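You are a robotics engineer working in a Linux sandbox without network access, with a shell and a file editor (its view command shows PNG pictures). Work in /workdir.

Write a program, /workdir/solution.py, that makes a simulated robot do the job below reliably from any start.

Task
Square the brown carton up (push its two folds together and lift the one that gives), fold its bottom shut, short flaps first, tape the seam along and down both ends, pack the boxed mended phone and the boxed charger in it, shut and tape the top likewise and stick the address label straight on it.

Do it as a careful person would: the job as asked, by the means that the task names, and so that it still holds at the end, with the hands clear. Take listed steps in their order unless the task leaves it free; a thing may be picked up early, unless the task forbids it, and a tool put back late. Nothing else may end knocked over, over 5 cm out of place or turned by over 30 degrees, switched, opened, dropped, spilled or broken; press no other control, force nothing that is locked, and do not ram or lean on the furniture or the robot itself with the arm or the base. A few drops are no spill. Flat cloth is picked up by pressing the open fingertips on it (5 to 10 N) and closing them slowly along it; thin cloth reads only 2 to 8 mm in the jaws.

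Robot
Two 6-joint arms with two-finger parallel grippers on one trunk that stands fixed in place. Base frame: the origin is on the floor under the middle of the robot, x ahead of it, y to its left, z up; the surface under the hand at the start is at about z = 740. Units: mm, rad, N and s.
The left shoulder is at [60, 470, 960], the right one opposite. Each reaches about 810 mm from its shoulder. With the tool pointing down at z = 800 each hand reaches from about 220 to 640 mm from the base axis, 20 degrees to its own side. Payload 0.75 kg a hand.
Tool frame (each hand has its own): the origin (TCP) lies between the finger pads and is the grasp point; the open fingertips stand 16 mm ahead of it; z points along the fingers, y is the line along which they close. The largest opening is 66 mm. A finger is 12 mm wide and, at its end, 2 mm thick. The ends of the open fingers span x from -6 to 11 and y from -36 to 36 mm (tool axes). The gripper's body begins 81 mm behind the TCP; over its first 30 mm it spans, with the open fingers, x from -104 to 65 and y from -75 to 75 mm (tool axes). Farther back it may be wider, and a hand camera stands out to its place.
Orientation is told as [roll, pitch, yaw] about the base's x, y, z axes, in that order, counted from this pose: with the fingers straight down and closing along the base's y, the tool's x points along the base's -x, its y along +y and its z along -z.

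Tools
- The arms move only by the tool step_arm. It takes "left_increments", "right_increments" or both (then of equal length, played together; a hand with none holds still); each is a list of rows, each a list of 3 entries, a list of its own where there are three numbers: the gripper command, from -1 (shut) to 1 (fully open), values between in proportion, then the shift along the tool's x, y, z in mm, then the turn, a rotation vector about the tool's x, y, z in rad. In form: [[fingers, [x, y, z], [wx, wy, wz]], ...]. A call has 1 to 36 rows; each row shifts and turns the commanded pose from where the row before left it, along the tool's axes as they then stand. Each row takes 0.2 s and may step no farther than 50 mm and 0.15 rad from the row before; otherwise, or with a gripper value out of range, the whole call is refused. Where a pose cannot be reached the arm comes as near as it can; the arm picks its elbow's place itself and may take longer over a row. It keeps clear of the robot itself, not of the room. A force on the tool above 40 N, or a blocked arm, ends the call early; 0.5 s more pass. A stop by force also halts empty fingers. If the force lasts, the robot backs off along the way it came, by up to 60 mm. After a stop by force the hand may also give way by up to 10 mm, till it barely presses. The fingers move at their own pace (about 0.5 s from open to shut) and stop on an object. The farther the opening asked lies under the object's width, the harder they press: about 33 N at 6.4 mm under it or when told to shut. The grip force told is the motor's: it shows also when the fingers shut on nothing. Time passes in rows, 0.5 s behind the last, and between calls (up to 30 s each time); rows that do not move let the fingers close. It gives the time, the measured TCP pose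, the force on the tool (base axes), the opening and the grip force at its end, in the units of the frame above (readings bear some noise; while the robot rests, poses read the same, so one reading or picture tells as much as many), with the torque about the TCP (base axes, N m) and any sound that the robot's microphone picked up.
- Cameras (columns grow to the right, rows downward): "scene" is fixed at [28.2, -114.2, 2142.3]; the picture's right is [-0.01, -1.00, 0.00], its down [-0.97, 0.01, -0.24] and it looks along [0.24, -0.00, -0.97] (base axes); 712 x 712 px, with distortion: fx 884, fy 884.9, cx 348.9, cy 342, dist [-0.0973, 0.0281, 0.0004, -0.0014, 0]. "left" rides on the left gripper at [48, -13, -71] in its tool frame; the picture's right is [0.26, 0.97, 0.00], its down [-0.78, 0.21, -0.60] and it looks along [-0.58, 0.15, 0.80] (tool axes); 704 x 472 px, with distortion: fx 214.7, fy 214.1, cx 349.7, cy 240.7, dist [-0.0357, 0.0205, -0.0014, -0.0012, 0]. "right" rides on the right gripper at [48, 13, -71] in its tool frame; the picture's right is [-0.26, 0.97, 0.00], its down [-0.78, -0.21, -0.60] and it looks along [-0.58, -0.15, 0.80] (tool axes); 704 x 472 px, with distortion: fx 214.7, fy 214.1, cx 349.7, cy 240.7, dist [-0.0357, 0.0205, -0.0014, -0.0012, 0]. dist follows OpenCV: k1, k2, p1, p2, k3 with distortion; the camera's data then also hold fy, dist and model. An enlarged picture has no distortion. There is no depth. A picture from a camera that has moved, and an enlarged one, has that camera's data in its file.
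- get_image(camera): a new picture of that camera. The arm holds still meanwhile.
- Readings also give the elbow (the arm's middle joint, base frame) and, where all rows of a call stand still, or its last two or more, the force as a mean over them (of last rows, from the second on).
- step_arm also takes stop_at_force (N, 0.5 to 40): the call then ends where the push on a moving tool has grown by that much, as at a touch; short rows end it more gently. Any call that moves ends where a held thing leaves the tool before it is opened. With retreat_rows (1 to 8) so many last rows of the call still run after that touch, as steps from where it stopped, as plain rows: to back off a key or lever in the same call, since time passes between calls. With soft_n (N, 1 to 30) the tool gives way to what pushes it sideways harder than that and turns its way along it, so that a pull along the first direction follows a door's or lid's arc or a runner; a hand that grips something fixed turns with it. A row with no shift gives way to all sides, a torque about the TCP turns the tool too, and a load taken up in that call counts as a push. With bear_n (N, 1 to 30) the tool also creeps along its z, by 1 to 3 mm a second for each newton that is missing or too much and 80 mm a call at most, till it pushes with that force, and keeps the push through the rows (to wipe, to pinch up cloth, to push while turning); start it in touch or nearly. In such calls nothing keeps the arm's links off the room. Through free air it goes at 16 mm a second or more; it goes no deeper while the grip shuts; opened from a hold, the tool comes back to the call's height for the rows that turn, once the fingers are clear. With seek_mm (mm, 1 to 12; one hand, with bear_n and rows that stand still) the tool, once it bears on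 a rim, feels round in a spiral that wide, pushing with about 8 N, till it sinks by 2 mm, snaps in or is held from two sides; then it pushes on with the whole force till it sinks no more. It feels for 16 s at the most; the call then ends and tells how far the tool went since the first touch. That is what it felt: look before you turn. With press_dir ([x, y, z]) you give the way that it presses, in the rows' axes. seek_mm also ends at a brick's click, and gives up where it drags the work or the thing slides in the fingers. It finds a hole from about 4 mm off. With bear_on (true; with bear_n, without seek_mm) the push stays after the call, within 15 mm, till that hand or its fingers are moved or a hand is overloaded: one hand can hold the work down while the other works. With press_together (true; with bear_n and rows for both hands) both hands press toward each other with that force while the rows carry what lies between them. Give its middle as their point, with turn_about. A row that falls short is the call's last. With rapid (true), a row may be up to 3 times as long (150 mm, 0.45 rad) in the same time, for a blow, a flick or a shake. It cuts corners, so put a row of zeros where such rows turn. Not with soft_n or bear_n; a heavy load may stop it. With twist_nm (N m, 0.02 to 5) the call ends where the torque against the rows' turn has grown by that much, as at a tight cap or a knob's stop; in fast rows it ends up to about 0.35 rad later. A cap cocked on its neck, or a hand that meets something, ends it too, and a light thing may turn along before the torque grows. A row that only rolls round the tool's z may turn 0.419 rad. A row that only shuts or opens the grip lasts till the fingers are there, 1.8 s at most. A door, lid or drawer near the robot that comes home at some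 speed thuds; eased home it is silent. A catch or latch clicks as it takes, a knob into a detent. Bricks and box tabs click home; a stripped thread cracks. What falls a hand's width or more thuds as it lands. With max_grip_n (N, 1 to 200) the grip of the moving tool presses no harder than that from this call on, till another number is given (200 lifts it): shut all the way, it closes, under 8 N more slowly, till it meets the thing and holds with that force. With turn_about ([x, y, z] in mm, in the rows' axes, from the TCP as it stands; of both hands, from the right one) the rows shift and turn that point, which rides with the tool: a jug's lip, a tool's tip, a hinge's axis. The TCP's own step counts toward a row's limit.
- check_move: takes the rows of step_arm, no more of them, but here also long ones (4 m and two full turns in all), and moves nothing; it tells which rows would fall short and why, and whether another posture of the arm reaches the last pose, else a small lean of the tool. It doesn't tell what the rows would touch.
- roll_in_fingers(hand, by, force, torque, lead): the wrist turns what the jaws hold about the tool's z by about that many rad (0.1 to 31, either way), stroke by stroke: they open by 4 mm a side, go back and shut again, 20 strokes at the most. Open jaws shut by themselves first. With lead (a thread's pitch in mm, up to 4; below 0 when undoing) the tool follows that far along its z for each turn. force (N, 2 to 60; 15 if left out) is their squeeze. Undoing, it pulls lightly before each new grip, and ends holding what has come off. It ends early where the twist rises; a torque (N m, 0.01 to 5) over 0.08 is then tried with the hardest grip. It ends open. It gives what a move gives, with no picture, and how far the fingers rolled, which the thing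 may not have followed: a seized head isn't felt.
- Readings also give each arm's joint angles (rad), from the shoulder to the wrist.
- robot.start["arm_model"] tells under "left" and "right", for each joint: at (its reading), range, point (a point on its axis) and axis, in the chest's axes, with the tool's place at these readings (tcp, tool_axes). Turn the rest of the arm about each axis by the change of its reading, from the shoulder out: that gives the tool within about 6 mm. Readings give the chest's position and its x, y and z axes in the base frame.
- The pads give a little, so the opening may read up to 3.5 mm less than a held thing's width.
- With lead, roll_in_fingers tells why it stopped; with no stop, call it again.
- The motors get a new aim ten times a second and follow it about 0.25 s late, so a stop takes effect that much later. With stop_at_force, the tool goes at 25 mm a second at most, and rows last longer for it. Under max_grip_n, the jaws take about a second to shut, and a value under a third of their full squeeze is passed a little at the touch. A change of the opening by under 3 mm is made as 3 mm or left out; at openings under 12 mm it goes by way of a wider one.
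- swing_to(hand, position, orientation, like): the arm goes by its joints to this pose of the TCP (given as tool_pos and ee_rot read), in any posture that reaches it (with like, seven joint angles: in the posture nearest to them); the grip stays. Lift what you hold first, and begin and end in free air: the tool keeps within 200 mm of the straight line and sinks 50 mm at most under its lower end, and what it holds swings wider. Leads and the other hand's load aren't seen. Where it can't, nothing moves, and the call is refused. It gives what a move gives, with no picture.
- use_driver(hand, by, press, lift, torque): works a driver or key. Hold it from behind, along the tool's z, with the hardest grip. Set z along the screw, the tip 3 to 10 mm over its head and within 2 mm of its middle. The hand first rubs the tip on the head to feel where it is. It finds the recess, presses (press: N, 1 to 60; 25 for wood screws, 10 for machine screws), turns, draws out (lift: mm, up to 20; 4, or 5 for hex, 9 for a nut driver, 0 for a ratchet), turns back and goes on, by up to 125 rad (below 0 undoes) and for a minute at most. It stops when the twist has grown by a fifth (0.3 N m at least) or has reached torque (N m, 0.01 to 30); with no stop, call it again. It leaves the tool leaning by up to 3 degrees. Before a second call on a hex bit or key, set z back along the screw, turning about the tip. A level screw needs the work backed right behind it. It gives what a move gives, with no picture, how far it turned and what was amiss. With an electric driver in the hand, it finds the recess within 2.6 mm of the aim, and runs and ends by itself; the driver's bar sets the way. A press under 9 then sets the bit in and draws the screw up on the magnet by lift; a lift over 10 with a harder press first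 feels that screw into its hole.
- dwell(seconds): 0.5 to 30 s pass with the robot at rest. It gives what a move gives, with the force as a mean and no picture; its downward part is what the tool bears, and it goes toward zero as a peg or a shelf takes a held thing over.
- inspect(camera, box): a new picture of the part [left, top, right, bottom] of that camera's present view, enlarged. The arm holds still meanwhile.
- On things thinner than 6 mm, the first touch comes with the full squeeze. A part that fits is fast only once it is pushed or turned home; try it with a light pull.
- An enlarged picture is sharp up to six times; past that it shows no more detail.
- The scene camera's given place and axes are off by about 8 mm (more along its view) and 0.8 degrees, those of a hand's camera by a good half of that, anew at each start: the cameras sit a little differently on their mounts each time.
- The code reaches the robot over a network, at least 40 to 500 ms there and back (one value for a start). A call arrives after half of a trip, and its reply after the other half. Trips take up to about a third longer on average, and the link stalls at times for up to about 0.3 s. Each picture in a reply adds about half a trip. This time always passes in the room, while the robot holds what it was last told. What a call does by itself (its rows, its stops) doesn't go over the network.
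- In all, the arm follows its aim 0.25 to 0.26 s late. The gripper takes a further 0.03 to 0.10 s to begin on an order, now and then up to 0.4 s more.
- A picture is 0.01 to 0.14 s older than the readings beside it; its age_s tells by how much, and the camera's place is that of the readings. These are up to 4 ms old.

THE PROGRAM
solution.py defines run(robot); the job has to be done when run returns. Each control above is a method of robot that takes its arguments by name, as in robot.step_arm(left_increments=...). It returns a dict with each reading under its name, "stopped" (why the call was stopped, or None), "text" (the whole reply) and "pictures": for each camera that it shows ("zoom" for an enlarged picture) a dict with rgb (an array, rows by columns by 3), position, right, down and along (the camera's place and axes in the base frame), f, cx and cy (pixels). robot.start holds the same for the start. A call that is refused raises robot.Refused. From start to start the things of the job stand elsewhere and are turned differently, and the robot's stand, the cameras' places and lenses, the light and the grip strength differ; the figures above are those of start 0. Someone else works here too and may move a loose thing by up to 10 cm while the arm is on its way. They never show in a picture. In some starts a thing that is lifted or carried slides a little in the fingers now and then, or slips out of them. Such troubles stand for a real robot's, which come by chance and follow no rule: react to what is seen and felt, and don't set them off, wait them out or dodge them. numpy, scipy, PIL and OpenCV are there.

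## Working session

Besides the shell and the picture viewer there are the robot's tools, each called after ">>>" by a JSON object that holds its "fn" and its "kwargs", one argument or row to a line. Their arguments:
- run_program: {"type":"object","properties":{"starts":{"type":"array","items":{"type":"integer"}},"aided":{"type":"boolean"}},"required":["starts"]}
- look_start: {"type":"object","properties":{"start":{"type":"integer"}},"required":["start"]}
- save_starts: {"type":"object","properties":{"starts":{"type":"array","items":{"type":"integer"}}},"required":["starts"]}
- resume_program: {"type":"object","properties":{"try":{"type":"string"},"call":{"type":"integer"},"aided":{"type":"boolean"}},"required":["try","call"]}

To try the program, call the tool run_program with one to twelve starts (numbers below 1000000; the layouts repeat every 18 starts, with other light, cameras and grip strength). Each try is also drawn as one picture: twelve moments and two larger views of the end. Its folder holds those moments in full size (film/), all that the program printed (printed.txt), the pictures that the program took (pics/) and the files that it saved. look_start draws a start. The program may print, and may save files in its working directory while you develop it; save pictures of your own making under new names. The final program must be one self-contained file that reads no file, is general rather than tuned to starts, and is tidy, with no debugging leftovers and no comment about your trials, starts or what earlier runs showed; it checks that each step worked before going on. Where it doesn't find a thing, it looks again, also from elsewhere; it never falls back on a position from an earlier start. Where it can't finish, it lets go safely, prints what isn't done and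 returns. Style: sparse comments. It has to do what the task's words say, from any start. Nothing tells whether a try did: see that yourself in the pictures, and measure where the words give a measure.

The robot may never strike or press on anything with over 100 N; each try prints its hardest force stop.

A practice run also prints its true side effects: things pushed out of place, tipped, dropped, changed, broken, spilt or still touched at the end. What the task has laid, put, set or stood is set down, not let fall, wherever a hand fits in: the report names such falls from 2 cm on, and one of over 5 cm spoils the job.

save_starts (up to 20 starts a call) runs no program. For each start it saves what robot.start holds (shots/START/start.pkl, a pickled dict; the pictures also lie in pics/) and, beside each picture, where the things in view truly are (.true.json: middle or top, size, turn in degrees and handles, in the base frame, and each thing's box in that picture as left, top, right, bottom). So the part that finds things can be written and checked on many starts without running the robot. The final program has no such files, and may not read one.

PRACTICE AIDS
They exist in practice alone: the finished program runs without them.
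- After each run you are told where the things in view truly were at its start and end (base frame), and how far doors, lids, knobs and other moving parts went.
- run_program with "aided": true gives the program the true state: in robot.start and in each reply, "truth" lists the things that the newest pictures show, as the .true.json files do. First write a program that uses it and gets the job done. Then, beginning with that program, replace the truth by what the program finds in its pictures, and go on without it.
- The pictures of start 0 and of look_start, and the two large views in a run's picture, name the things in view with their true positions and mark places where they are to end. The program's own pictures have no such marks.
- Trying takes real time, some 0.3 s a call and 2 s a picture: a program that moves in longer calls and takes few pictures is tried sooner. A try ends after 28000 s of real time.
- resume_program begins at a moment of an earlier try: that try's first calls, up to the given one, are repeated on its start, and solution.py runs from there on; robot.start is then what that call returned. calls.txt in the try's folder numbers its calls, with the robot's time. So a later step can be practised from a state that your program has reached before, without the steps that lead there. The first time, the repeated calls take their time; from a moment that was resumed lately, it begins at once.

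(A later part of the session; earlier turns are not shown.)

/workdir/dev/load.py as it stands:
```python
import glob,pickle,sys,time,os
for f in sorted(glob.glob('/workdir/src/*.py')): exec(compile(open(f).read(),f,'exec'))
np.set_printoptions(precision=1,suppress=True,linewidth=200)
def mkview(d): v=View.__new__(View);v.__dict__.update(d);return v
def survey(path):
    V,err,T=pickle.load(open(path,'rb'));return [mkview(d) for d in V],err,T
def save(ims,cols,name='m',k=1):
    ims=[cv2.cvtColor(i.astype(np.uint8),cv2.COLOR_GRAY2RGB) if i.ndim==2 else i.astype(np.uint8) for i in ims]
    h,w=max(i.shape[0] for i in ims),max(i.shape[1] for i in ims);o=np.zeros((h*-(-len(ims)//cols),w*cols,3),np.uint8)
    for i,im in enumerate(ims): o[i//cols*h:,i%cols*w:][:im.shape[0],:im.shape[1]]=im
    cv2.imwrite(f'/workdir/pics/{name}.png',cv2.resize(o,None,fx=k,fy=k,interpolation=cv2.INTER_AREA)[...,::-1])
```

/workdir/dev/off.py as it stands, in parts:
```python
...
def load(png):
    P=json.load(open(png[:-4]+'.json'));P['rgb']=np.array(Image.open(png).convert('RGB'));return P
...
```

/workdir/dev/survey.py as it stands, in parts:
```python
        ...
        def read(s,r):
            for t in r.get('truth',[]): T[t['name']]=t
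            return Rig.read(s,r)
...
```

```bash
cd /workdir; cat dev/h.py b.sh; cat dev/s3.py dev/s4.py dev/s7.py dev/s8.py
```

```text
class Counted:
    def __init__(s,robot,n): s.r=robot;s.n=n;s.start=robot.start;s.Refused=robot.Refused
    def __getattr__(s,k):
        f=getattr(s.r,k)
        def call(**kw):
            s.n+=1;return f(**kw)
        return call
def run(robot):
    import base64
    todo=list(STEPS)
    if RESUME:
        name,n,st=pickle.loads(base64.b64decode(RESUME));g=Rig.__new__(Rig);g.__dict__.update(st)
        g.arm={h:Arm(h) for h in SH}
        for h in SH: g.arm[h].__dict__.update(st['arm'][h])
        g.robot=Counted(robot,n);todo=todo[[f.__name__ for f in todo].index(name):] if name!='end' else AFTER
        g.pic()
    else: g=Rig(Counted(robot,0))
    def mark(name):
        st={k:v for k,v in g.__dict__.items() if k not in('robot','last','scene')};st['arm']={h:a.__dict__ for h,a in g.arm.items()}
        pickle.dump((name,g.robot.n,st),open(f'mark_{name}.pkl','wb'))
    try:
        for f in todo: mark(f.__name__);f(g)
    except Failed as e: print('FAILED',e)
    mark('end')
#!/bin/bash
cd /workdir; R="RESUME=None"
if [ "$1" = -r ]; then
  f=$(find runs/$2* -name "mark_$3.pkl" | head -1)
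  R=$(python3 -c "
import base64,pickle,sys
n,c,st=pickle.load(open('$f','rb'));print('RESUME=%r'%base64.b64encode(pickle.dumps(('$4' or n,c,st))));print('call',c,file=sys.stderr)")
  shift 4
fi
(cat dev/lib0.py dev/lib1.py dev/cal.py dev/known.py dev/plan.py "$@"; echo "$R"; cat dev/h.py) > solution.py; python3 -m py_compile solution.py; date
def dwell(g,s): g.read(g.robot.dwell(seconds=s))
def square(g):
    g.pic();c,u,v=frame(g);A=c-u*110;a=g.arm['right']
    def to(f,*ps,step=8,**kw):
        P=[f(*p) for p in ps];g.both([p[0] for p in P],[p[1] for p in P],step=step,**kw)
    def arc(th): t=np.radians(th);return A+u*(220+150*np.cos(t))+Z*150*np.sin(t)
    def notch(th,pre,tl,tr):
        RR=aim(lean(-u,tr),-u)
        return at(A+u*(pre*.4-2),aim(lean(u,tl),-u),-1),at(arc(th)+Z*5-u*(pre*.6-2)+RR[:,1]*33,RR,1)
    l,r=notch(2,-20,28,12)
    g.both([(l[0]+Z*100,*l[1:]),(l[0]+Z*20,*l[1:])],[(r[0]+Z*60,*r[1:]),(r[0]+Z*20,*r[1:])])
    to(notch,(2,-20,28,12),(2,-4,28,12),step=6);to(notch,(2,14,28,12),(2,28,28,12),step=4)
    to(notch,(7,28,28,12),(14,28,28,14),(22,24,28,16),(30,20,28,16),(40,14,28,16),(50,10,30,16),(60,7,33,14),(70,6,38,12),(80,5,42,10),(88,5,45,8));g.say('88','left','right')
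    def P(th,press,tr=-12):
        RR=aim(lean(-u,tr),-u);return at(arc(th)-u*67+Z*(7.2-press)-RR[:,1]*33,RR,1)
    g.go('right',P(88,3,0),P(88,7,-5),P(88,8),step=4,turn=.04);g.say('top','left','right')
    l=g.arm['left'];g.go('left',(l.des[0]-u*20+Z*5,),(l.des[0]-u*120+Z*150,));g.say('left off','right');th=88
    g.go('right',*[P(t,8) for t in np.linspace(th,131,10)],step=8);g.say(f'to131','right')
    dwell(g,25);g.pic();g.say('held','right')
    g.go('right',*[P(t,3) for t in np.linspace(131,100,6)],step=8);g.say('  100','right')
    g.go('right',P(92,0),P(88,-15),step=5);g.say('  off','right')
    g.go('right',(a.des[0]+Z*60,))
    for s in (2,10): dwell(g,s);g.pic();g.say('rest')
def chuck(M,u,d,e,gap,tau=35):
    out=[]
    for s in (-1,1):
        z=-s*u*np.cos(np.radians(tau))-e*np.sin(np.radians(tau));R=aim(z,d)
        if R[:,0]@e>0: R=aim(z,-d)
        out.append(at(M+s*u*(113.6+gap+6*np.sin(np.radians(tau))),R,1))
    return out
def pair(g,P,**kw): return g.both([p[0] for p in P],[p[1] for p in P],**kw)
def stand(g):
    g.pic();c,u,v=frame(g);th=np.radians(g.truth['left wall']['now']);M=c+u*75*np.cos(th)+Z*78.6
    d=unit(v+Z);e=unit(Z-v);k=Z*15
    l,r=chuck(M+k,u,d,e,35)
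    for h,p in (('left',l),('right',r)):
        q=g.arm[h].ik(p[0]+Z*100,p[1],V(0,0,1,0,1,0));print(h,q.round(2).tolist())
        g.swing(h,p[0]+Z*100,p[1],like=q)
    pair(g,[chuck(M+k,u,d,e,35)]);g.say('pre','left','right')
    pair(g,[chuck(M+k,u,d,e,15),chuck(M+k,u,d,e,-5)],step=5);g.say('held','left','right')
    def P(a,h,gap=-5):
        Q=rot(u,-a);return chuck(V(M[0],M[1],740+h)+Q@k,u,Q@d,Q@e,gap)
    pair(g,[P(0,100),P(15,135),P(30,155),P(45,165)],step=15);g.pic();g.say('45','left','right')
    pair(g,[P(60,165),P(75,160),P(90,140)],step=15);g.pic();g.say('90','left','right')
    pair(g,[P(90,126)],step=5);g.say('down','left','right')
    pair(g,[P(90,126,10),P(90,126,40)],step=8);g.pic();g.say('free','left','right')
    pair(g,[P(90,300,100)]);g.pic();g.say('up','left','right');g.zoom(M,200)
    for k,t in g.truth.items(): print(k,t)
STEPS=[square,stand]
def chuck(M,u,d,e,gap,tau=10,grip=.3):
    out=[]
    for s in (-1,1):
        z=-s*u*np.cos(np.radians(tau))-e*np.sin(np.radians(tau));R=aim(z,d)
        if R[:,0]@e>0: R=aim(z,-d)
        out.append(at(M+s*u*(113.6+gap+6*np.sin(np.radians(tau))),R,grip))
    return out
def stand(g):
    g.pic();c,u,v=frame(g);th=np.radians(g.truth['left wall']['now']);M=c+u*75*np.cos(th)+Z*78.6
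    d=unit(v+Z);e=unit(Z-v);k=Z*25-v*15
    def P(a,h,gap=-6):
        Q=rot(u,-a);return chuck(V(M[0],M[1],740+h)+Q@k,u,Q@d,Q@e,gap)
    for i,h in enumerate(SH): g.enter(h,[P(*w)[i] for w in ((0,180,35),(0,78),(45,165),(90,126),(90,250,80))])
    pair(g,[chuck(M+k,u,d,e,35),chuck(M+k,u,d,e,10)],step=20);g.say('pre','left','right')
    pair(g,[chuck(M+k,u,d,e,-6)],step=5);g.say('held','left','right')
    pair(g,[P(0,100),P(15,135),P(30,155),P(45,165)],step=15);g.pic();g.say('45','left','right')
    pair(g,[P(60,165),P(75,160),P(90,140)],step=15);g.pic();g.say('90','left','right')
    pair(g,[P(90,126)],step=5);g.say('down','left','right')
    pair(g,[P(90,126,10),P(90,126,40)],step=8);g.pic();g.say('free','left','right')
    pair(g,[P(90,250,80)]);g.pic();g.say('up','left','right');g.zoom(M,200)
    for k,t in g.truth.items():
        if 'wall' in k or 'carton' in k: print(k,t['centre'],t.get('axis'))
def stood(g):
    g.pic();t=g.truth;n=[k for k in t if k.endswith('wall')][0]
    c=V(*t['brown carton']['centre']);th=np.radians(t['left wall']['now']);p=V(*t['left wall']['centre']);yaw=t['brown carton']['yaw']
    u=rot(Z,yaw)@X;v=np.cross(Z,u);return c+v*76.8*np.sin(th)+u*75*np.cos(th),u,v
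def shorts(g):
    M,u,v=stood(g);print(M,u)
    def P(a,r=55,off=0):
        out=[];t=np.radians(a)
        for s in (-1,1):
            o=u*s;H=M+o*110+Z*50.5;R=aim(lean(-o,20),v)
            if R[:,0]@o>0: R=aim(lean(-o,20),-v)
            out.append(at(H+(Z*np.cos(t)-o*np.sin(t))*r+(o*np.cos(t)+Z*np.sin(t))*(3.6+off+6*max(0,np.cos(t))),R,-1))
        return out
    if M[2]<840: raise Failed('not up')
    for i,h in enumerate(SH): g.enter(h,[P(0,130,25)[i],P(90)[i]])
    pair(g,[P(0,55,25)])
    for m in (45,90,120,150):
        pair(g,[P(a) for a in range(0,m+1,10)],step=12);g.say(f'to{m}','left','right')
        pair(g,[P(a) for a in range(m,-1,-15)]+[P(0,55,10)],step=20);g.pic();g.say('   off')
STEPS=[stand,shorts]
def rim(g):
    M,u,v=stood(g);M=M+Z*50.5;world(g,(M,u,M[2]+76));return M,u,v
def up(w,d): return (w[0]+d,*w[1:])
def shorts(g):
    M,u,v=rim(g)
    def P(a,r=40,off=0):
        out=[];c,s=cs(a)
        for o in (-u,u):
            R=hand(lean(-o,np.interp(a,[0,90,120,150,170],[32,18,12,2,0]))+v*.18,u,v)
            out.append(at(M+o*110-Z*3.6+v*20+(Z*c-o*s)*r+(o*c+Z*s)*(4+off),R,-1))
        return out
    for h in SH: g.fingers(h,-1)
    enter2(g,[P(0,60,35),P(90),P(170)])
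    pair(g,[P(0,40,15)])
    for a,b in ((0,100),(100,140),(140,160),(160,175)):
        pair(g,[P(a) for a in np.linspace(a,b,2+(b-a)//12)],step=12);g.say(f'to{b}','left','right')
    dwell(g,25);g.pic();g.say('held')
    pair(g,[P(a) for a in np.linspace(175,70,8)]+[P(30,120,20)],step=20);g.pic();g.say('off')
def turn(g):
    M,u,v=rim(g);M2=V(375,-160,M[2]);yaw=90-np.degrees(np.arctan2(v[1],v[0]))
    travel(g,'left',PARK['left'])
    def P(t,h=0,grip=-1):
        w=rot(Z,yaw*t)@v;return (M+(M2-M)*t-w*76.8+Z*(50+h),hand(-Z,w,-np.cross(Z,w)),grip)
    g.enter('right',[P(0,60),P(0),P(.5),P(1)]);g.go('right',P(0,60,0),P(0,0,0));g.fingers('right',-1,max_grip_n=15)
    g.go('right',*[P(t,1) for t in np.linspace(0,1,6)],step=12,turn=.08);g.say('turned','right')
    g.fingers('right',0,max_grip_n=200);g.go('right',P(1,60,0));g.pic();g.say('off')
def longs(g):
    M,u,v=rim(g)
    def P(a,r=46,off=0):
        c,s=cs(a);return [at(M+o*75+(Z*c-o*s)*r+(o*c+Z*s)*(5+off),hand(lean(-o,42),v,u),-1) for o in (v,-v)]
    enter2(g,[P(0,55,40),P(0),P(90)]);pair(g,[P(0,46,15)])
    for a,b in ((0,30),(30,70),(70,100)):
        pair(g,[P(a) for a in np.linspace(a,b,4)],step=8);g.say(f'long{b}','left','right')
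    dwell(g,20);pair(g,[P(a) for a in (80,60,40)]+[P(30,90,40)],step=15);g.pic();g.say('off');g.zoom(M,170)
def tape(g): pass
STEPS=[shorts,turn,longs,tape]
ROLLER=V(295,-33.5,0);HOLD=V(112,0,0)
GT=np.c_[-X,Y,-Z]
def gun_hand(roller,Q,*grip): return (roller+Q@(HOLD-ROLLER),Q@GT.T,*grip)
def gun_load():
    P=[(s,0,0,16) for s in(10,35,60,85)]+[(190+33*np.cos(a),27+33*np.sin(a),0,36) for a in np.arange(6)*1.047]+[(255,-10,0,34),(293,-30,-12,20),(293,-30,12,20)]
    P=np.array(P,float);P[:,:3]=(P[:,:3]-HOLD)@GT.T;return P
def gsay(g,tag):
    t=g.truth.get('red tape gun');a=g.arm['right'];o=''
    if t and 'handles' in t:
        c=GT.T@a.R.T@(V(*t['centre'])-a.p)+HOLD;h=GT.T@a.R.T@(V(*t['handles'][0])-a.p)+HOLD;o=f"c{c.round()} h{h.round()}"
    b=g.truth.get('brown carton');T=g.truth
    o=f"{tag} {g.clock} e{(a.p-a.des[0]).round()} er{np.degrees(rv(a.R@a.des[1].T))} F{a.f.round()} T{a.t.round(2).tolist()} g{a.gap} {o} {b and (b['centre'],b['yaw'])}"+' '.join(''.join(w[0] for w in k.split())+'='+str(v['now']) for k,v in sorted(T.items()) if k in('left wall','front bottom flap','back bottom flap'))
    print(' '.join(o.replace('.0,',',').replace('.0]',']').replace('. ',' ').replace('.]',']').split()))
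def lift_way(g):
    t=g.seen['red tape gun'];Q0=rot(Z,t['yaw']);roller=V(*t['centre'])+Q0@(ROLLER-V(153.5,17,0))
    def P(roll,pitch,yaw=0,h=0,d=0):
        Q=Q0@rot(Z,yaw)@rot(Y,pitch)@rot(X,roll);low=29*abs(Q[2,2])+12*np.hypot(*Q[2,:2])
        return gun_hand(V(*roller[:2],740+low+h)+d,Q)
    return [P(0,0),P(0,6),P(15,14),P(30,20,-4),P(45,24,-8),P(55,26,-12),P(62,28,-16),P(65,30,-20,35,V(-20,10,0)),P(80,50,-25,100,V(-70,60,0)),P(90,75,-25,170,V(-110,130,0))]
def take_gun(g):
    M,u,v=rim(g);W=lift_way(g);g.gunway=W;g.fingers('right',1)
    g.enter('right',[up(W[0],Z*90)]+W);g.go('right',up(W[0],Z*25),W[0],step=15);gsay(g,'at');g.fingers('right',-1);gsay(g,'shut')
    g.go('right',*W[1:4],step=12);gsay(g,'30');g.go('right',*W[4:7],step=12);gsay(g,'75');g.go('right',*W[7:],step=15);g.pic();gsay(g,'up');g.pic('right')
    g.arm['right'].load=gun_load();del g.seen['red tape gun']
def press_pose(M,u,v,h,k=-72):
    w=rot(Z,-20)@u;return at(M+u*k+Z*(5+h),hand(lean(w,22+max(h,0)*.15),np.cross(Z,w),-u),1)
def tape_pose(M,u,v,x,z,lam):
    s=lean(u,lam);return gun_hand(M+u*x+Z*z,np.c_[s,np.cross(-v,s),-v])
def press(g):
    g.arm['right'].weight=4.3
    M,u,v=rim(g);g.seen.pop('red tape gun',0);world(g,(M,u,M[2]+50));g.fingers('left',1)
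    g.enter('left',[press_pose(M,u,v,75),press_pose(M,u,v,0)]);g.go('left',press_pose(M,u,v,30),press_pose(M,u,v,-20),step=8);g.say('pressed','left')
    g.seen.pop('red tape gun',0);world(g,(M,u,M[2]+5));g.enter('right',[tape_pose(M,u,v,145,-25,5),tape_pose(M,u,v,120,20,0),tape_pose(M,u,v,-120,20,10),tape_pose(M,u,v,-126,-50,55)]);g.pic();gsay(g,'ready')
def tape(g):
    M,u,v=rim(g);T=lambda *a:tape_pose(M,u,v,*a)
    for x in (140,121): g.go('right',T(x,-55,0),step=10);gsay(g,f'x{x}')
    for z in (-25,0): g.go('right',T(121,z,0),step=10);gsay(g,f'z{z}')
    g.go('right',T(120,10,0),T(116,16,0),step=6);gsay(g,'corner')
    g.go('right',T(108,16,0),T(98,12,0),step=6);gsay(g,'over');g.zoom(M+u*60,130)
    for x in (60,20): g.go('right',T(x,10,0),step=10);gsay(g,f'x{x}')
    g.pic('right');g.pic('left');g.zoom(M+u*60,130)
def more(g): pass
STEPS=[take_gun,press,tape,more]
```

```bash
cd /workdir; cat dev/e13.py dev/e15.py dev/e16.py dev/e17.py dev/e18.py dev/e19.py; cat dev/fake.py
```

```text
def tsay(g,tag,h='right'):
    a=g.arm[h];T=g.truth;b=T.get('brown carton');t=T.get('red tape gun');o=''
    if t and 'handles' in t and h=='right':
        d=GT.T@a.R.T@(V(*t['centre'])-V(*t['handles'][0]));o=f"in{np.degrees(np.arctan2(d[1],d[0]))-10.3:.0f},{np.degrees(np.arctan2(d[2],d[0])):.0f}"
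    e=a.p+a.R@a.point-a.des[0]-a.des[1]@a.point
    print(tag,'e',e.round().astype(int).tolist(),'F',a.f.round().astype(int).tolist(),'Ty',round(a.t[1],2),'g',a.gap,o,b and (b['centre'][:2],b['yaw']),T.get('left wall',{}).get('now'),g.heard);g.heard=''
def hold_pose(M,u,v,h,k=-45,w=0,az=-42,F=V(0,0,0)):
    d=rot(Z,az)@u;return at(M+u*k+v*w+Z*(7+h),hand(lean(d,45),np.cross(Z,d),Z),1,F)
def press(g):
    g.arm['right'].weight=4.3
    M,u,v=rim(g);g.seen.pop('red tape gun',0);world(g,(M,u,M[2]+50));g.fingers('left',1)
    g.enter('left',[hold_pose(M,u,v,58),hold_pose(M,u,v,0),hold_pose(M,u,v,0,-20,54,-85)]);g.go('left',hold_pose(M,u,v,40),hold_pose(M,u,v,0,F=-Z*17),step=8);tsay(g,'pressed','left');g.say('','left')
    g.seen.pop('red tape gun',0);world(g,(M,u,M[2]+5));g.enter('right',[tape_pose(M,u,v,145,-25,5),tape_pose(M,u,v,120,20,0),tape_pose(M,u,v,-120,20,10),tape_pose(M,u,v,-126,-50,55)]);g.pic();tsay(g,'ready')
def in_hand(g):
    a=g.arm['right'];g.pic('right');t=g.truth['red tape gun'];c,h=(a.R.T@(V(*p)-a.p) for p in (t['centre'],t['handles'][0]))
    d=GT.T@(c-h);g.G=GT@rot(Y,-np.degrees(np.arctan2(d[2],d[0])));a.point=c+g.G@(ROLLER-V(153.5,17,0));print('roller in hand',a.point);g.seen.pop('red tape gun',0)
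def roller(g,x,z,lam,F=V(0,0,0)):
    M,u,v=g.M;s=lean(u,lam);R=np.c_[s,np.cross(-v,s),-v]@g.G.T;return M+u*x+Z*z-R@g.arm['right'].point,R,-1,F
def tape(g):
    M,u,v=g.M=rim(g);a=g.arm['right'];T=lambda *k:roller(g,*k);in_hand(g)
    g.go('right',T(140,-58,0),T(126,-58,0),step=10);tsay(g,'free');x=114
    g.go('right',T(x,-58,0,-u*6));tsay(g,'push')
    for i in range(4):
        if a.t[1]<-.78: break
        x-=12;g.go('right',T(x,-58,0,-u*6));tsay(g,f'x{x}')
    for z in (-40,-22,-2): g.go('right',T(x,z,0,-u*6),step=5);tsay(g,f'z{z}')
    g.go('right',T(124,0,0),step=6);tsay(g,'eased')
    g.go('right',T(124,24,0),T(108,24,0),T(108,15.6,0,-Z*7),step=5);tsay(g,'top')
    for x in (80,55,30): g.go('right',T(x,15.6,3,-Z*7),step=7);tsay(g,f'x{x}')
    for w in (hold_pose(M,u,v,25),hold_pose(M,u,v,20,-20,54,-85),hold_pose(M,u,v,0,-20,54,-85,-Z*20-u*3)):
        g.go('left',w,step=10);g.pic();tsay(g,'moved','left')
def near(g):
    M,u,v=g.M;a=g.arm['right'];T=lambda *k:roller(g,*k)
    for x,lam in ((-10,5),(-50,10),(-80,15),(-108,20)): g.go('right',T(x,15.6,lam,-Z*7),step=8,turn=.05);tsay(g,f'x{x}')
    g.go('right',T(-108,17,20),T(-122,17,45),T(-131,3,68),T(-131,-6,68),step=5,turn=.07);tsay(g,'corner');t0=a.t[1];x=-129
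    for i in range(4):
        g.go('right',T(x,-6,68,u*6.5));tsay(g,f'push{x}')
        if a.t[1]>t0+.22: break
        x+=3
    for z in (-24,-42,-50,-58): g.go('right',T(x,z,68,u*6.5),step=5);tsay(g,f'z{z}')
    g.wall=x
def cut(g):
    M,u,v=g.M;T=lambda *k:roller(g,*k)
    for lam in (55,45,40,35,30,25):
        g.go('right',T(g.wall-max(0,35-lam)*.4,-58,lam,u*4),turn=.05);cut='snap' in g.heard;tsay(g,f'lam{lam}')
        if cut: break
    g.go('right',T(-150,-60,40),T(-170,30,40),step=10);tsay(g,'away')
    g.go('left',hold_pose(M,u,v,40,-20,54,-85),step=10);g.zoom(M-u*20,170)
def back(g):
    M,u,v=rim(g);world(g,(M,u,M[2]+5));in_hand(g);a=g.arm['right'];travel(g,'left',PARK['left'])
    def held(w):
        Q=w[1]@GT;R=Q@g.G.T;return w[0]+Q@(ROLLER-HOLD)-R@a.point,R
    W=[held(w) for w in g.gunway[::-1]];g.enter('right',W);g.go('right',*W[1:4],step=15);gsay(g,'low');a.weight=2.5
    g.go('right',*W[4:],step=12);gsay(g,'down');a.weight=0;a.load=None;g.fingers('right',1);g.go('right',up(W[-1],Z*90));g.pic();print(g.truth['red tape gun'])
    world(g,(M,u,M[2]+5));travel(g,'right',PARK['right'])
def label_pose(g,s,h=0,pitch=20,grip=1):
    t=g.label;d=rot(Z,t['yaw']+90)@X;c,sn=cs(pitch);return at(V(*t['centre'])+d*(s-57)+Z*h,hand(d*c-Z*sn,Z,Y),grip)
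def look(g):
    g.pic();g.label=g.seen['address label'];g.zoom(g.label['centre'],100)
    g.fingers('left',1);g.enter('left',[label_pose(g,-30,50,40)]);g.pic('left')
STEPS=[near,cut,back,look,more]
def lsay(g,tag):
    g.pic('left');t=g.truth.get('address label');a=g.arm['left'];o=''
    if t: o=f"{t['centre']} y{t['yaw']} t{t['tilt']} z{t['foot_top_z']} in{a.R.T@(V(*t['centre'])-a.p)}"
    print(tag,'e',(a.p-a.des[0]).round(),'F',a.f.round(),'g',a.gap,o,g.heard);g.heard=''
def peel(g):
    L=lambda *a,**k:label_pose(g,*a,**k)
    g.go('left',L(-25,10,18,0),L(-15,0,15,0),step=15);g.go('left',L(15,-.5,15,0),step=8);lsay(g,'at');g.fingers('left',-1,max_grip_n=20);lsay(g,'shut')
    g.go('left',L(12,10,15,-1),step=4);lsay(g,'up10');g.go('left',L(0,30,15,-1),step=5);lsay(g,'up30');g.go('left',L(-20,70,15,-1),step=8);lsay(g,'up70');g.zoom(g.label['centre'],130)
    g.go('left',L(-20,160,15,-1));lsay(g,'up160')
def lay(g):
    M,u,v=rim(g);world(g,(M,u,M[2]+5));d=rot(Z,-70)@X;g.M=M
    def L(s,h,pitch=24,grip=-1): c,sn=cs(pitch);return at(M+d*(s-57)+Z*(3.6+h),hand(d*c-Z*sn,Z,np.cross(Z,d)),grip)
    g.enter('left',[L(15,70),L(15,10)]);lsay(g,'over')
    for h in (45,25,12,5): g.go('left',L(15,h),step=6);lsay(g,f'h{h}')
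    g.zoom(M,130);g.L=L
def stick(g):
    M=g.M;d=rot(Z,-70)@X
    def L(s,h,pitch=24,grip=-1): c,sn=cs(pitch);return at(M+d*(s-57)+Z*(3.6+h),hand(d*c-Z*sn,Z,np.cross(Z,d)),grip)
    def P(s,h,F=0): return at(M+d*s+Z*(6+h),hand(lean(-d,25),np.cross(Z,d),Z),.3,-Z*F)
    g.enter('right',[P(40,50),P(40,0)]);g.go('right',P(40,5),P(40,0,8),step=8);lsay(g,'pressed')
    g.go('left',L(15,8,24,-.6));dwell(g,1);lsay(g,'open');g.go('left',L(-20,16,24,-.6),step=5);lsay(g,'back');g.go('left',L(-60,60,24,-.6));lsay(g,'away');g.zoom(M,130)
    g.go('right',P(-45,0,8),step=6);g.go('right',P(-45,40),P(100,100));lsay(g,'wiped');g.zoom(M,130)
def lay2(g): lay(g);del g.L
STEPS=[peel,lay2,stick,more]
def box(g):
    g.pic();T=g.seen;M=(V(*T['brown carton']['centre'])+V(*T['back wall']['centre']))/2;u=rot(Z,T['brown carton']['yaw'])@X
    if u@V(1,1,0)<0: u=-u
    return M,u,np.cross(Z,u)
def csay(g,tag):
    T=g.truth;b=T.get('brown carton',{});o=''
    for h,a in g.arm.items(): o+=f" {h[0]} e{(a.p-a.des[0]).round().astype(int).tolist()} F{a.f.round().astype(int).tolist()} T{a.t.round(1).tolist()}"
    print(tag,o,b.get('centre'),b.get('yaw'),b.get('tilt'),'pitch',pitch(T),' '.join(''.join(w[0] for w in k.split())+'='+str(v['now']) for k,v in sorted(T.items()) if k=='left wall' or 'top flap' in k),g.heard);g.heard=''
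def pitch(T):
    for k in ('left wall','back wall','right wall'):
        if k in T: a=T[k]['axis'];return round(np.degrees(np.arctan2(-a[0],a[2])))
SENSE=-1
def flip(g):
    M,u,v=box(g);world(g,(M,u,M[2]+55));N=V(370,-110,0);z1=740+3.6+50.5
    def P(a,z,gap=-6,t=0):
        Q=rot(v,SENSE*a);e=Q@Z;tau=np.interp(a,[0,180],[12,-12]);c=M+(N-M)*t;c[2]=z;out=[]
        for s in (1,-1):
            R=hand(-s*v*cs(tau)[0]-e*cs(tau)[1],Q@u,-e)
            out.append(at(c-e*5+s*v*(78.6+gap+6*abs(cs(tau)[1])),R,.3))
        return out
    way=[P(0,890),P(0,935),P(15,940,t=.1),P(30,940,t=.2),P(45,940,t=.3),P(90,930,t=.6),P(135,905,t=.9),P(160,865,t=1),P(180,z1+15,t=1)]
    enter2(g,[P(0,M[2]+40,30),P(0,M[2])]+way+[P(180,z1,40,1)])
    pair(g,[P(0,M[2],18),P(0,M[2],10)],step=20);pair(g,[P(0,M[2])],step=5);csay(g,'held')
    for k in way:
        pair(g,[k],step=15,turn=.08);g.pic();csay(g,'moved')
    pair(g,[P(180,z1,t=1)],step=5);csay(g,'down');pair(g,[P(180,z1,10,1),P(180,z1+30,50,1)],step=8);g.pic();csay(g,'free');g.zoom(M,200)
def more(g): pass
STEPS=[flip,more]
def rim(g):
    M,u,v=box(g);M=M+Z*50.5;world(g,(M,u,M[2]+76));c,R,h=g.boxes['carton'];h[1]+=30;return M,u,v
def angle(g,M,o):
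    T=g.seen;k=max(('front top flap','back top flap'),key=lambda k:(V(*T[k]['pivot'])-M)@o);return T[k]['now']
def splay(g):
    M,u,v=rim(g)
    def P(y,z,al): return [at(M+o*y+Z*z,hand(lean(-o,al),u,o),.3) for o in (v,-v)]
    def A(a,al,r=55): c,s=cs(a);return P(76.8+s*r-c*7,c*r+s*4,al)
    way=[P(44,52,25),P(62,52,22),A(20,12),A(40,8),A(55,8)]
    enter2(g,[P(60,120,25)]+way);pair(g,[P(44,90,25),way[0]],step=12);csay(g,'in')
    for w in way[1:]: pair(g,[w],step=8);csay(g,'out')
    pair(g,[A(40,8),A(20,12),P(75,110,15),P(130,150,15)],step=12);g.pic();csay(g,'off')
def yaw(g,N,deg,side,grip):
    M,u,v=rim(g);N=V(*N,M[2]);o=max((u,v,-v)[1:],key=lambda o:o@side);a=-angle(g,M,o);deg=(deg-np.degrees(np.arctan2(o[1],o[0]))+180)%360-180;print('yaw by',deg,a)
    travel(g,'right',PARK['right'])
    def P(t,h=0,grip=-1):
        w=rot(Z,deg*t)@o;e=Z*cs(a)[0]+w*cs(a)[1];return (M+(N-M)*t+w*76.8+e*(50+h),hand(-e,w,sg*np.cross(Z,w)),grip)
    m={};b=g.arm['left']
    for sg in (1,-1): W=[P(t) for t in np.linspace(0,1,9)];m[sg]=b.margin(W,b.posture(W))
    sg=max(m,key=m.get);print(m)
    g.enter('left',[P(0,60)]+[P(t) for t in np.linspace(0,1,9)]);g.go('left',P(0,60,0),P(0,0,0));g.fingers('left',-1,max_grip_n=grip);csay(g,'pinched')
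    for t in (0,.5): g.go('left',*[P(t,1) for t in np.linspace(t,t+.5,4)],step=12,turn=.08);csay(g,'turned')
    g.fingers('left',0,max_grip_n=200);g.go('left',P(1,60,0));g.pic();csay(g,'off')
def yaw1(g): yaw(g,(340,0),180,Y,20)
def put(g,name,k,fall,tilt):
    M,u,v=rim(g);m=max((v,-v),key=lambda o:o@X);t=g.seen[name];c=V(*t['centre']);H=t['size'][2];d=rot(Z,t['yaw'])@X;a=g.arm['left']
    d=max((d,-d),key=lambda d:d@V(1,-.3,0));del g.boxes[name.split()[-1]]
    def G(c,d,grip,Q=np.eye(3)): return at(c+Q@(d*10+Z*(H/2-16)),Q@hand(lean(d,12),np.cross(Z,d),d),grip)
    g.fingers('left',1);g.enter('left',[G(c+Z*80,d,1),G(c,d,1)]);g.go('left',G(c,d,1),step=12);g.fingers('left',-1,max_grip_n=30);print('gap',a.gap)
    g.go('left',G(c+Z*30,d,-1),step=10);g.go('left',G(c+Z*195,d,-1));print('gap',a.gap,'F',a.f)
    B=lambda k,z,grip=-1,tilt=0:G(V(*M[:2],748+H/2+z)+u*k,m,grip,rot(np.cross(u,Z),tilt))
    k0=18;g.go('left',B(k0,185));g.pic('left');t=g.truth[name];print('in hand',a.R.T@(V(*t['centre'])-a.p),t['yaw'],t['tilt'],'err',V(*t['centre'])-M-u*k0)
    for w in (B(k0,120),B(k0,60),B(k0,fall+12),B(k,fall,-1,tilt)): g.go('left',w,step=10);csay(g,'down')
    g.fingers('left',.85,max_grip_n=200);g.go('left',B(k,fall+25,.85,tilt),B(k0,150,.85),step=12);g.pic('left');t=g.truth[name];print(name,t['centre'],t['yaw'],t['tilt']);csay(g,'out');g.go('left',B(k0,175,.85))
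def pack(g):
    put(g,'boxed charger',-38,12,-6);put(g,'boxed mended phone',18,2,0);rim(g);travel(g,'left',PARK['left']);g.zoom(rim(g)[0],170)
def yaw2(g): yaw(g,(375,-160),90,-X,200)
shorts0=shorts;rim0=rim
def shorts(g):
    global rim
    rim=lambda g:(lambda M,u,v:(M,-u,-v))(*rim0(g));shorts0(g);rim=rim0
STEPS=[splay,yaw1,pack,shorts,yaw2,more]
def longs(g):
    M,u,v=rim(g)
    def P(a,r=46,off=0):
        c,s=cs(a);return [at(M+o*75+(Z*c-o*s)*r+(o*c+Z*s)*(5+off),hand(lean(-o,42),v,u),-1) for o in (v,-v)]
    for h in SH: g.fingers(h,-1)
    enter2(g,[P(-20,55,45),P(0),P(90)]);pair(g,[P(-20,46,20)])
    for a,b in ((-20,30),(30,70),(70,100)):
        pair(g,[P(a) for a in np.linspace(a,b,4)],step=8);csay(g,f'long{b}')
    dwell(g,20);pair(g,[P(a) for a in (80,60,40)]+[P(30,90,40)],step=15);g.pic();csay(g,'off');g.zoom(M,170)
def rim(g):
    M,u,v=box(g);M=M+Z*50.5;world(g,(M,u,M[2]+60));return M,u,v
def in_hand(g):
    a=g.arm['right'];g.pic('right');t=g.truth['red tape gun'];c,h=(a.R.T@(V(*p)-a.p) for p in (t['centre'],t['handles'][0]))
    d=GT.T@(c-h);g.G=GT@rot(Y,-np.degrees(np.arctan2(d[2],d[0])))@rot(Z,np.degrees(np.arctan2(d[1],np.hypot(d[0],d[2])))-10.3);a.point=c+g.G@(ROLLER-V(153.5,17,0));print('roller in hand',a.point,np.degrees(rv(GT.T@g.G)));g.seen.pop('red tape gun',0)
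def near(g):
    M,u,v=g.M;a=g.arm['right'];T=lambda *k:roller(g,*k);in_hand(g)
    for x,lam in ((-10,12),(-50,16),(-80,22),(-108,28)): g.go('right',T(x,15.6,lam,-Z*7),step=8,turn=.05);tsay(g,f'x{x}')
    g.go('right',T(-108,17,28),T(-122,17,48),T(-131,3,58),T(-131,-6,58),step=5,turn=.07);tsay(g,'corner');in_hand(g);t0=a.t[1];x=-129
    for i in range(4):
        g.go('right',T(x,-6,58,u*6));tsay(g,f'push{x}')
        if a.t[1]>t0+.22: break
        x+=3
    for z,lam in ((-24,56),(-42,54),(-50,53),(-55,53)): g.go('right',T(x,z,lam,u*6),step=5);tsay(g,f'z{z}')
    g.wall=x
def cut(g):
    M,u,v=g.M;T=lambda *k:roller(g,*k)
    for lam in (48,44,41,38,34,30):
        g.go('right',T(g.wall-max(0,40-lam)*.4,-55,lam,u*4),turn=.05);cut='snap' in g.heard;tsay(g,f'lam{lam}')
        if cut: break
    g.go('right',T(-145,-50,40),T(-160,30,40),step=10);tsay(g,'away')
    g.go('left',hold_pose(M,u,v,40,-20,54,-85),step=10);g.zoom(M-u*20,170)
def tape(g):
    M,u,v=g.M=rim(g);a=g.arm['right'];T=lambda *k:roller(g,*k);in_hand(g);L=12
    g.go('right',T(140,-56,L),T(126,-56,L),step=10);tsay(g,'free');x=116
    g.go('right',T(x,-56,L,-u*6));tsay(g,'push')
    for i in range(4):
        if a.t[1]<-.78: break
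        x-=10;g.go('right',T(x,-56,L,-u*6));tsay(g,f'x{x}')
    for z in (-40,-22,-2): g.go('right',T(x,z,L,-u*6),step=5);tsay(g,f'z{z}')
    g.go('right',T(124,0,L),step=6);tsay(g,'eased')
    g.go('right',T(124,24,L),T(108,24,L),T(108,15.6,L,-Z*7),step=5);tsay(g,'top')
    for x in (80,55,30): g.go('right',T(x,15.6,L,-Z*7),step=7);tsay(g,f'x{x}')
    for w in (hold_pose(M,u,v,25),hold_pose(M,u,v,20,-20,54,-85),hold_pose(M,u,v,0,-20,54,-85,-Z*20-u*3)):
        g.go('left',w,step=10);g.pic();tsay(g,'moved','left')
STEPS=[longs,take_gun,press,tape,near,cut,back,more]
def wsay(g,tag):
    a=g.arm['right'];print('er',np.degrees(rv(a.R@a.des[1].T)),end=' ');tsay(g,tag)
def roller(g,x,z,lam,F=V(0,0,0),yaw=0):
    M,u,v=g.M;s=lean(u,lam);R=rot(Z,yaw)@np.c_[s,np.cross(-v,s),-v]@g.G.T;return M+u*x+Z*z-R@g.arm['right'].point,R,-1,F
def near(g):
    M,u,v=g.M;a=g.arm['right'];T=lambda *k,**w:roller(g,*k,**w);in_hand(g)
    for x,lam in ((-10,12),(-50,16),(-80,20),(-108,22)): g.go('right',T(x,15.6,lam,-Z*7),step=8,turn=.05)
    g.go('right',T(-108,17,22),T(-122,17,45),T(-131,3,66),T(-133,-9,66),step=5,turn=.07);in_hand(g)
    g.heard='';g.go('right',T(-133,-18,64),step=5)
    for x in (-128,-124,-121): g.go('right',T(x,-18,64,u*6.5));wsay(g,f'push{x}')
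    for z,lam in ((-26,63),(-34,61),(-42,58),(-48,56),(-54,54)): g.go('right',T(x,z,lam,u*6.5),step=5);wsay(g,f'z{z}')
    g.wall=x
def peek(g):
    M,u,v=g.M;g.go('right',roller(g,-100,80,20),up(roller(g,-20,100,10),-v*200));g.zoom(M-u*100,110)
STEPS=[near,cut,peek,more]
# offline kinematic stand-in: python3 dev/fake.py [STEP...] runs the built solution.py from its embedded mark
import sys,base64
src=open('/workdir/solution.py').read();exec(src)
def cloud(gap):
    P=[]
    def box(x,y,z,d=14):
        G=np.stack(np.meshgrid(*[np.linspace(a,b,max(2,int((b-a)/d)+1)) for a,b in (x,y,z)],indexing='ij'),-1);m=np.ones(G.shape[:3],bool);m[1:-1,1:-1,1:-1]=0;P.append(G[m])
    for z in np.arange(16,-76,-9):
        w=np.interp(z,[-50,16],[26,6]);o=np.interp(z,[-75,-38,16],[26,24,2])
        P.append(np.array([[x,s*(gap/2+y),z] for s in(-1,1) for x in(-w,w) for y in(0,o)]))
    box((-18,18),(-76,76),(-101,-78));box((18,65),(-22,22),(-95,-72));box((-113,-60),(-25,25),(-138,-95));box((-60,35),(-33,33),(-140,-101));box((-35,35),(-35,35),(-235,-140),24)
    return np.vstack(P)
def arm_cloud(h,q,gap):
    p,R,P,A=fk(h,q,True);C=cloud(gap)@R.T+p;e,w=P[2],P[3];d=unit(w-e);a=unit(np.cross(d,Z+.01));b=np.cross(d,a)
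    F=[e+(w-e)*t+35*(a*np.cos(k)+b*np.sin(k)) for t in np.linspace(0,1,10) for k in np.arange(6)*1.047]
    return np.vstack([C,F])
def box_dist(P,c,R,half):
    d=np.abs((P-c)@R)-half;return (np.linalg.norm(np.maximum(d,0),axis=1)+np.minimum(d.max(1),0)).min()
class Fake:
    Refused=RuntimeError
    def __init__(s,g,truth,boxes):
        s.q={h:a.qd.copy() for h,a in g.arm.items()};s.cmd={h:a.cmd for h,a in g.arm.items()};s.gap={h:66. for h in SH};s.t=0;s.truth=truth;s.boxes=boxes;s.low={};s.n=0;s.g=g
    def note(s,k,d):
        if d<s.low.get(k,(1e9,))[0]: s.low[k]=(d,s.n)
    def check(s):
        from scipy.spatial import cKDTree
        C={h:arm_cloud(h,s.q[h],s.gap[h]) for h in SH};s.note('arms',cKDTree(C['left']).query(C['right'])[0].min())
        for h in SH:
            q=s.q[h];s.note(h[0]+' joints',np.degrees(min((q-LO).min(),(HI-q).min(),q[2]-.36)));s.note(h[0]+' q4',np.degrees(abs(q[4])));s.note(h[0]+' table',C[h][:,2].min()-740)
            for k,b in s.boxes.items(): s.note(h[0]+' '+k,box_dist(C[h],*b))
    def reply(s):
        s.n+=1;r={'clock':round(s.t,1),'stopped':None,'text':'','pictures':{'scene':{},'left':{},'right':{},'zoom':{}},'truth':s.truth}
        for h in SH:
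            p,R=fk(h,s.q[h]);j=np.zeros(7);j[JI]=s.q[h]*SG[h]
            r.update({h+'_tool_pos':p,h+'_ee_rot':toE(R),h+'_joint angles':j,h+'_contact_force':[0,0,0],h+'_ft_torque':[0,0,0],h+'_finger_gap':s.gap[h],h+'_gripper_force':0})
        return r
    def step_arm(s,**kw):
        rows={h:kw[h+'_increments'] for h in SH if h+'_increments' in kw}
        for i in range(len(next(iter(rows.values())))):
            for h,r in rows.items():
                p,R=s.cmd[h];s.cmd[h]=(p+R@V(*r[i][1]),R@Rot.from_rotvec(r[i][2]).as_matrix());s.q[h]=ik(h,*s.cmd[h],s.q[h]);s.gap[h]=33*(r[i][0]+1)
            s.t+=.2;s.check()
        s.t+=.8;return s.reply()
    def inspect(s,**k): return s.reply()
    def swing_to(s,hand,position,orientation,like):
        q=V(*like)[JI]*SG[hand];q0=s.q[hand];zs=[]
        for t in np.linspace(0,1,12): s.q[hand]=q0+(q-q0)*t;s.check();zs.append(fk(hand,s.q[hand])[0][2])
        s.note('swing dip',50-(min(zs[0],zs[-1])-min(zs)));s.cmd[hand]=fk(hand,q);s.t+=3;return s.reply()
    def get_image(s,camera): return s.reply()
    def dwell(s,seconds): s.t+=seconds;return s.reply()
    def report(s,tag):
        print('==',tag,f'{s.t:.0f}s',' '.join(f'[{k} {d:.0f}@{n}]' for k,(d,n) in s.low.items() if d<(15 if 'joints' in k or 'q4' in k else 30)));s.low={};s.n=0;s.t=0
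def obstacles(T):
    B={'platform':(V(-200,0,783),np.eye(3),V(377,700,50))}
    for k in ('label feeder','red tape gun','boxed mended phone','boxed charger'):
        if k in T: B[k.split()[-1]]=(V(*T[k]['centre']),rot(Z,T[k]['yaw']),V(*T[k]['size'])/2)
    if 'leaflet' in T:
        t=T['leaflet'];B['leaflet']=(V(*t['centre']),rot(Z,t['yaw'])@rot(X,-36),V(210,4,164))
    return B
if __name__=='__main__':
    name,n,st=pickle.loads(base64.b64decode(RESUME));g=Rig.__new__(Rig);g.__dict__.update(st);g.arm={h:Arm(h) for h in SH}
    for h in SH: g.arm[h].__dict__.update(st['arm'][h])
    T=dict(g.seen);B=obstacles(T);g.robot=Fake(g,[dict(t,name=k) for k,t in T.items()],B);Rig.say=lambda *a:0;Rig.zoom=lambda *a,**k:0
    for a in sys.argv[1:] or [name]:
        if '=' in a or '(' in a: exec(a);continue
        import time;t0=time.time()
        try: globals()[a](g)
        except Failed as e: print('FAILED',e)
        g.robot.report(a+f' cpu{time.time()-t0:.0f}')
```

```bash
cd /workdir; cat > /tmp/a.py <<'E'
exec(open('/workdir/dev/load.py').read())
ims=[]
for s in (0,2,4):
    V,err,T=survey(f'runs/061_start{s}/survey.pkl')
    ims+= [V[18].rgb,V[19].rgb]
    if s==0:
        for k,t in T.items(): print(t)
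save(ims,2,k=0.9)
E
python3 /tmp/a.py; ls runs | tail -30; du -sh runs shots; df -h /workdir
```

```text
{'name': 'brown carton', 'centre': [395.0, -110.0, 742.0], 'size': [220.0, 101.0, 4.0], 'yaw': -108.0, 'tilt': 0, 'foot_top_z': [740.0, 743.0]}
{'name': 'boxed mended phone', 'centre': [271.0, 123.0, 765.0], 'size': [140.0, 45.0, 50.0], 'yaw': -80.0, 'tilt': 0, 'foot_top_z': [740.0, 790.0]}
{'name': 'brown carton inside', 'top': [352.0, -96.0, 818.0], 'size': [208.0, 138.0], 'yaw': -108.0}
{'name': 'boxed charger', 'centre': [446.0, 204.0, 755.0], 'size': [85.0, 50.0, 30.0], 'yaw': -162.0, 'tilt': 0, 'foot_top_z': [740.0, 770.0]}
{'name': 'address label', 'centre': [582.0, 137.0, 815.0], 'size': [76.0, 114.0, 0.0], 'yaw': -88.0, 'tilt': 0, 'foot_top_z': [814.0, 816.0]}
{'name': 'brown carton front bottom flap', 'centre': [310.0, -82.0, 742.0], 'handles': [[293.0, -39.0, 742.0]], 'moves': 'turns', 'axis': [0.31, 0.95, 0.0], 'pivot': [347.0, -94.0, 742.0], 'now': 0.0, 'shut_open': [90.0, 0.0]}
{'name': 'brown carton left bottom flap', 'centre': [325.0, -50.0, 748.0], 'handles': [[289.0, -64.0, 749.0]], 'moves': 'turns', 'axis': [-0.31, -0.95, 0.03], 'pivot': [361.0, -62.0, 748.0], 'now': 0.0, 'shut_open': [90.0, 0.0]}
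{'name': 'brown carton back bottom flap', 'centre': [264.0, -225.0, 751.0], 'handles': [[224.0, -250.0, 751.0]], 'moves': 'turns', 'axis': [-0.31, -0.95, 0.0], 'pivot': [300.0, -237.0, 751.0], 'now': 0.0, 'shut_open': [90.0, 0.0]}
{'name': 'brown carton left wall', 'centre': [406.0, -77.0, 748.0], 'moves': 'turns', 'axis': [-0.95, 0.31, 0.0], 'pivot': [382.0, -148.0, 749.0], 'now': 2.0, 'shut_open': [90.0, 0.0]}
{'name': 'brown carton back wall', 'centre': [348.0, -253.0, 751.0], 'moves': 'turns', 'axis': [-0.95, 0.31, 0.0], 'pivot': [314.0, -357.0, 749.0], 'now': 178.0, 'shut_open': [90.0, 0.0]}
{'name': 'brown carton left top flap', 'centre': [486.0, -103.0, 748.0], 'handles': [[515.0, -112.0, 748.0]], 'moves': 'turns', 'axis': [0.31, 0.95, -0.03], 'pivot': [450.0, -91.0, 748.0], 'now': 0.0, 'shut_open': [90.0, 0.0]}
{'name': 'brown carton front top flap', 'centre': [479.0, -138.0, 742.0], 'handles': [[507.0, -147.0, 742.0]], 'moves': 'turns', 'axis': [-0.31, -0.95, 0.0], 'pivot': [443.0, -126.0, 742.0], 'now': 0.0, 'shut_open': [90.0, 0.0]}
{'name': 'brown carton back top flap', 'centre': [433.0, -280.0, 751.0], 'handles': [[461.0, -290.0, 751.0]], 'moves': 'turns', 'axis': [0.31, 0.95, 0.0], 'pivot': [396.0, -268.0, 751.0], 'now': 0.0, 'shut_open': [90.0, 0.0]}
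{'name': 'label feeder', 'centre': [608.0, 138.0, 777.0], 'size': [120.0, 118.0, 75.0], 'yaw': -88.0, 'tilt': 0, 'foot_top_z': [740.0, 815.0]}
{'name': 'grey caddy', 'centre': [391.0, 440.0, 764.0], 'size': [220.0, 268.0, 48.0], 'yaw': -90.0, 'tilt': 0, 'foot_top_z': [740.0, 788.0]}
{'name': 'red tape gun', 'centre': [394.0, -471.0, 769.0], 'size': [307.0, 125.0, 58.0], 'yaw': 10.0, 'tilt': 0, 'foot_top_z': [740.0, 798.0], 'handles': [[305.0, -504.0, 769.0]]}
{'name': 'orange press pad', 'centre': [315.0, -654.0, 767.0], 'size': [56.0, 118.0, 4.0], 'yaw': -90.0, 'tilt': 0, 'foot_top_z': [765.0, 769.0]}
{'name': 'press pad rest', 'centre': [315.0, -654.0, 752.0], 'size': [56.0, 104.0, 25.0], 'yaw': -90.0, 'tilt': 0, 'foot_top_z': [740.0, 765.0]}
{'name': 'red dust blower', 'centre': [450.0, 605.0, 800.0], 'size': [47.0, 47.0, 120.0], 'yaw': -90.0, 'tilt': 0, 'foot_top_z': [740.0, 860.0]}
{'name': 'bare display', 'centre': [308.0, -758.0, 766.0], 'size': [54.0, 112.0, 2.0], 'yaw': -90.0, 'tilt': 0, 'foot_top_z': [765.0, 767.0]}
{'name': 'cracked black glass', 'centre': [324.0, -758.0, 768.0], 'size': [58.0, 122.0, 2.0], 'yaw': -90.0, 'tilt': 0, 'foot_top_z': [767.0, 769.0]}
{'name': 'blue spray bottle', 'centre': [530.0, 600.0, 799.0], 'size': [40.0, 40.0, 118.0], 'yaw': -90.0, 'tilt': 0, 'foot_top_z': [740.0, 858.0]}
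{'name': 'leaflet', 'centre': [730.0, -256.0, 873.0], 'size': [420.0, 193.0, 265.0], 'yaw': -84.0, 'tilt': 0, 'foot_top_z': [740.0, 1005.0]}
{'name': 'brown carton right wall', 'centre': [337.0, -286.0, 744.0], 'moves': 'turns', 'axis': [-0.95, 0.31, 0.0], 'pivot': [361.0, -215.0, 743.0], 'now': 2.0, 'shut_open': [90.0, 0.0]}
{'name': 'brown carton right top flap', 'centre': [418.0, -312.0, 744.0], 'handles': [[446.0, -322.0, 744.0]], 'moves': 'turns', 'axis': [-0.31, -0.95, 0.03], 'pivot': [382.0, -301.0, 744.0], 'now': -0.0, 'shut_open': [90.0, 0.0]}
{'name': 'brown carton right bottom flap', 'centre': [256.0, -260.0, 744.0], 'handles': [[236.0, -227.0, 744.0]], 'moves': 'turns', 'axis': [0.31, 0.95, -0.03], 'pivot': [293.0, -271.0, 744.0], 'now': -0.0, 'shut_open': [90.0, 0.0]}
037_start17
038_start17
039_start17
040_start17
041_start17
042_start17
043_start17
044_start17
045_start17
046_start17
047_start17
048_start17
049_start17
050_start17
051_start17
052_start17
053_start17
054_start17
055_start17
056_start17
057_start17
058_start17
059_start17
060_start17
061_start0
061_start1
061_start2
061_start3
061_start4
061_start5
819M	runs
89M	shots
Filesystem      Size  Used Avail Use% Mounted on
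/dev/vda        252G  2.3G   79G   3% /
```

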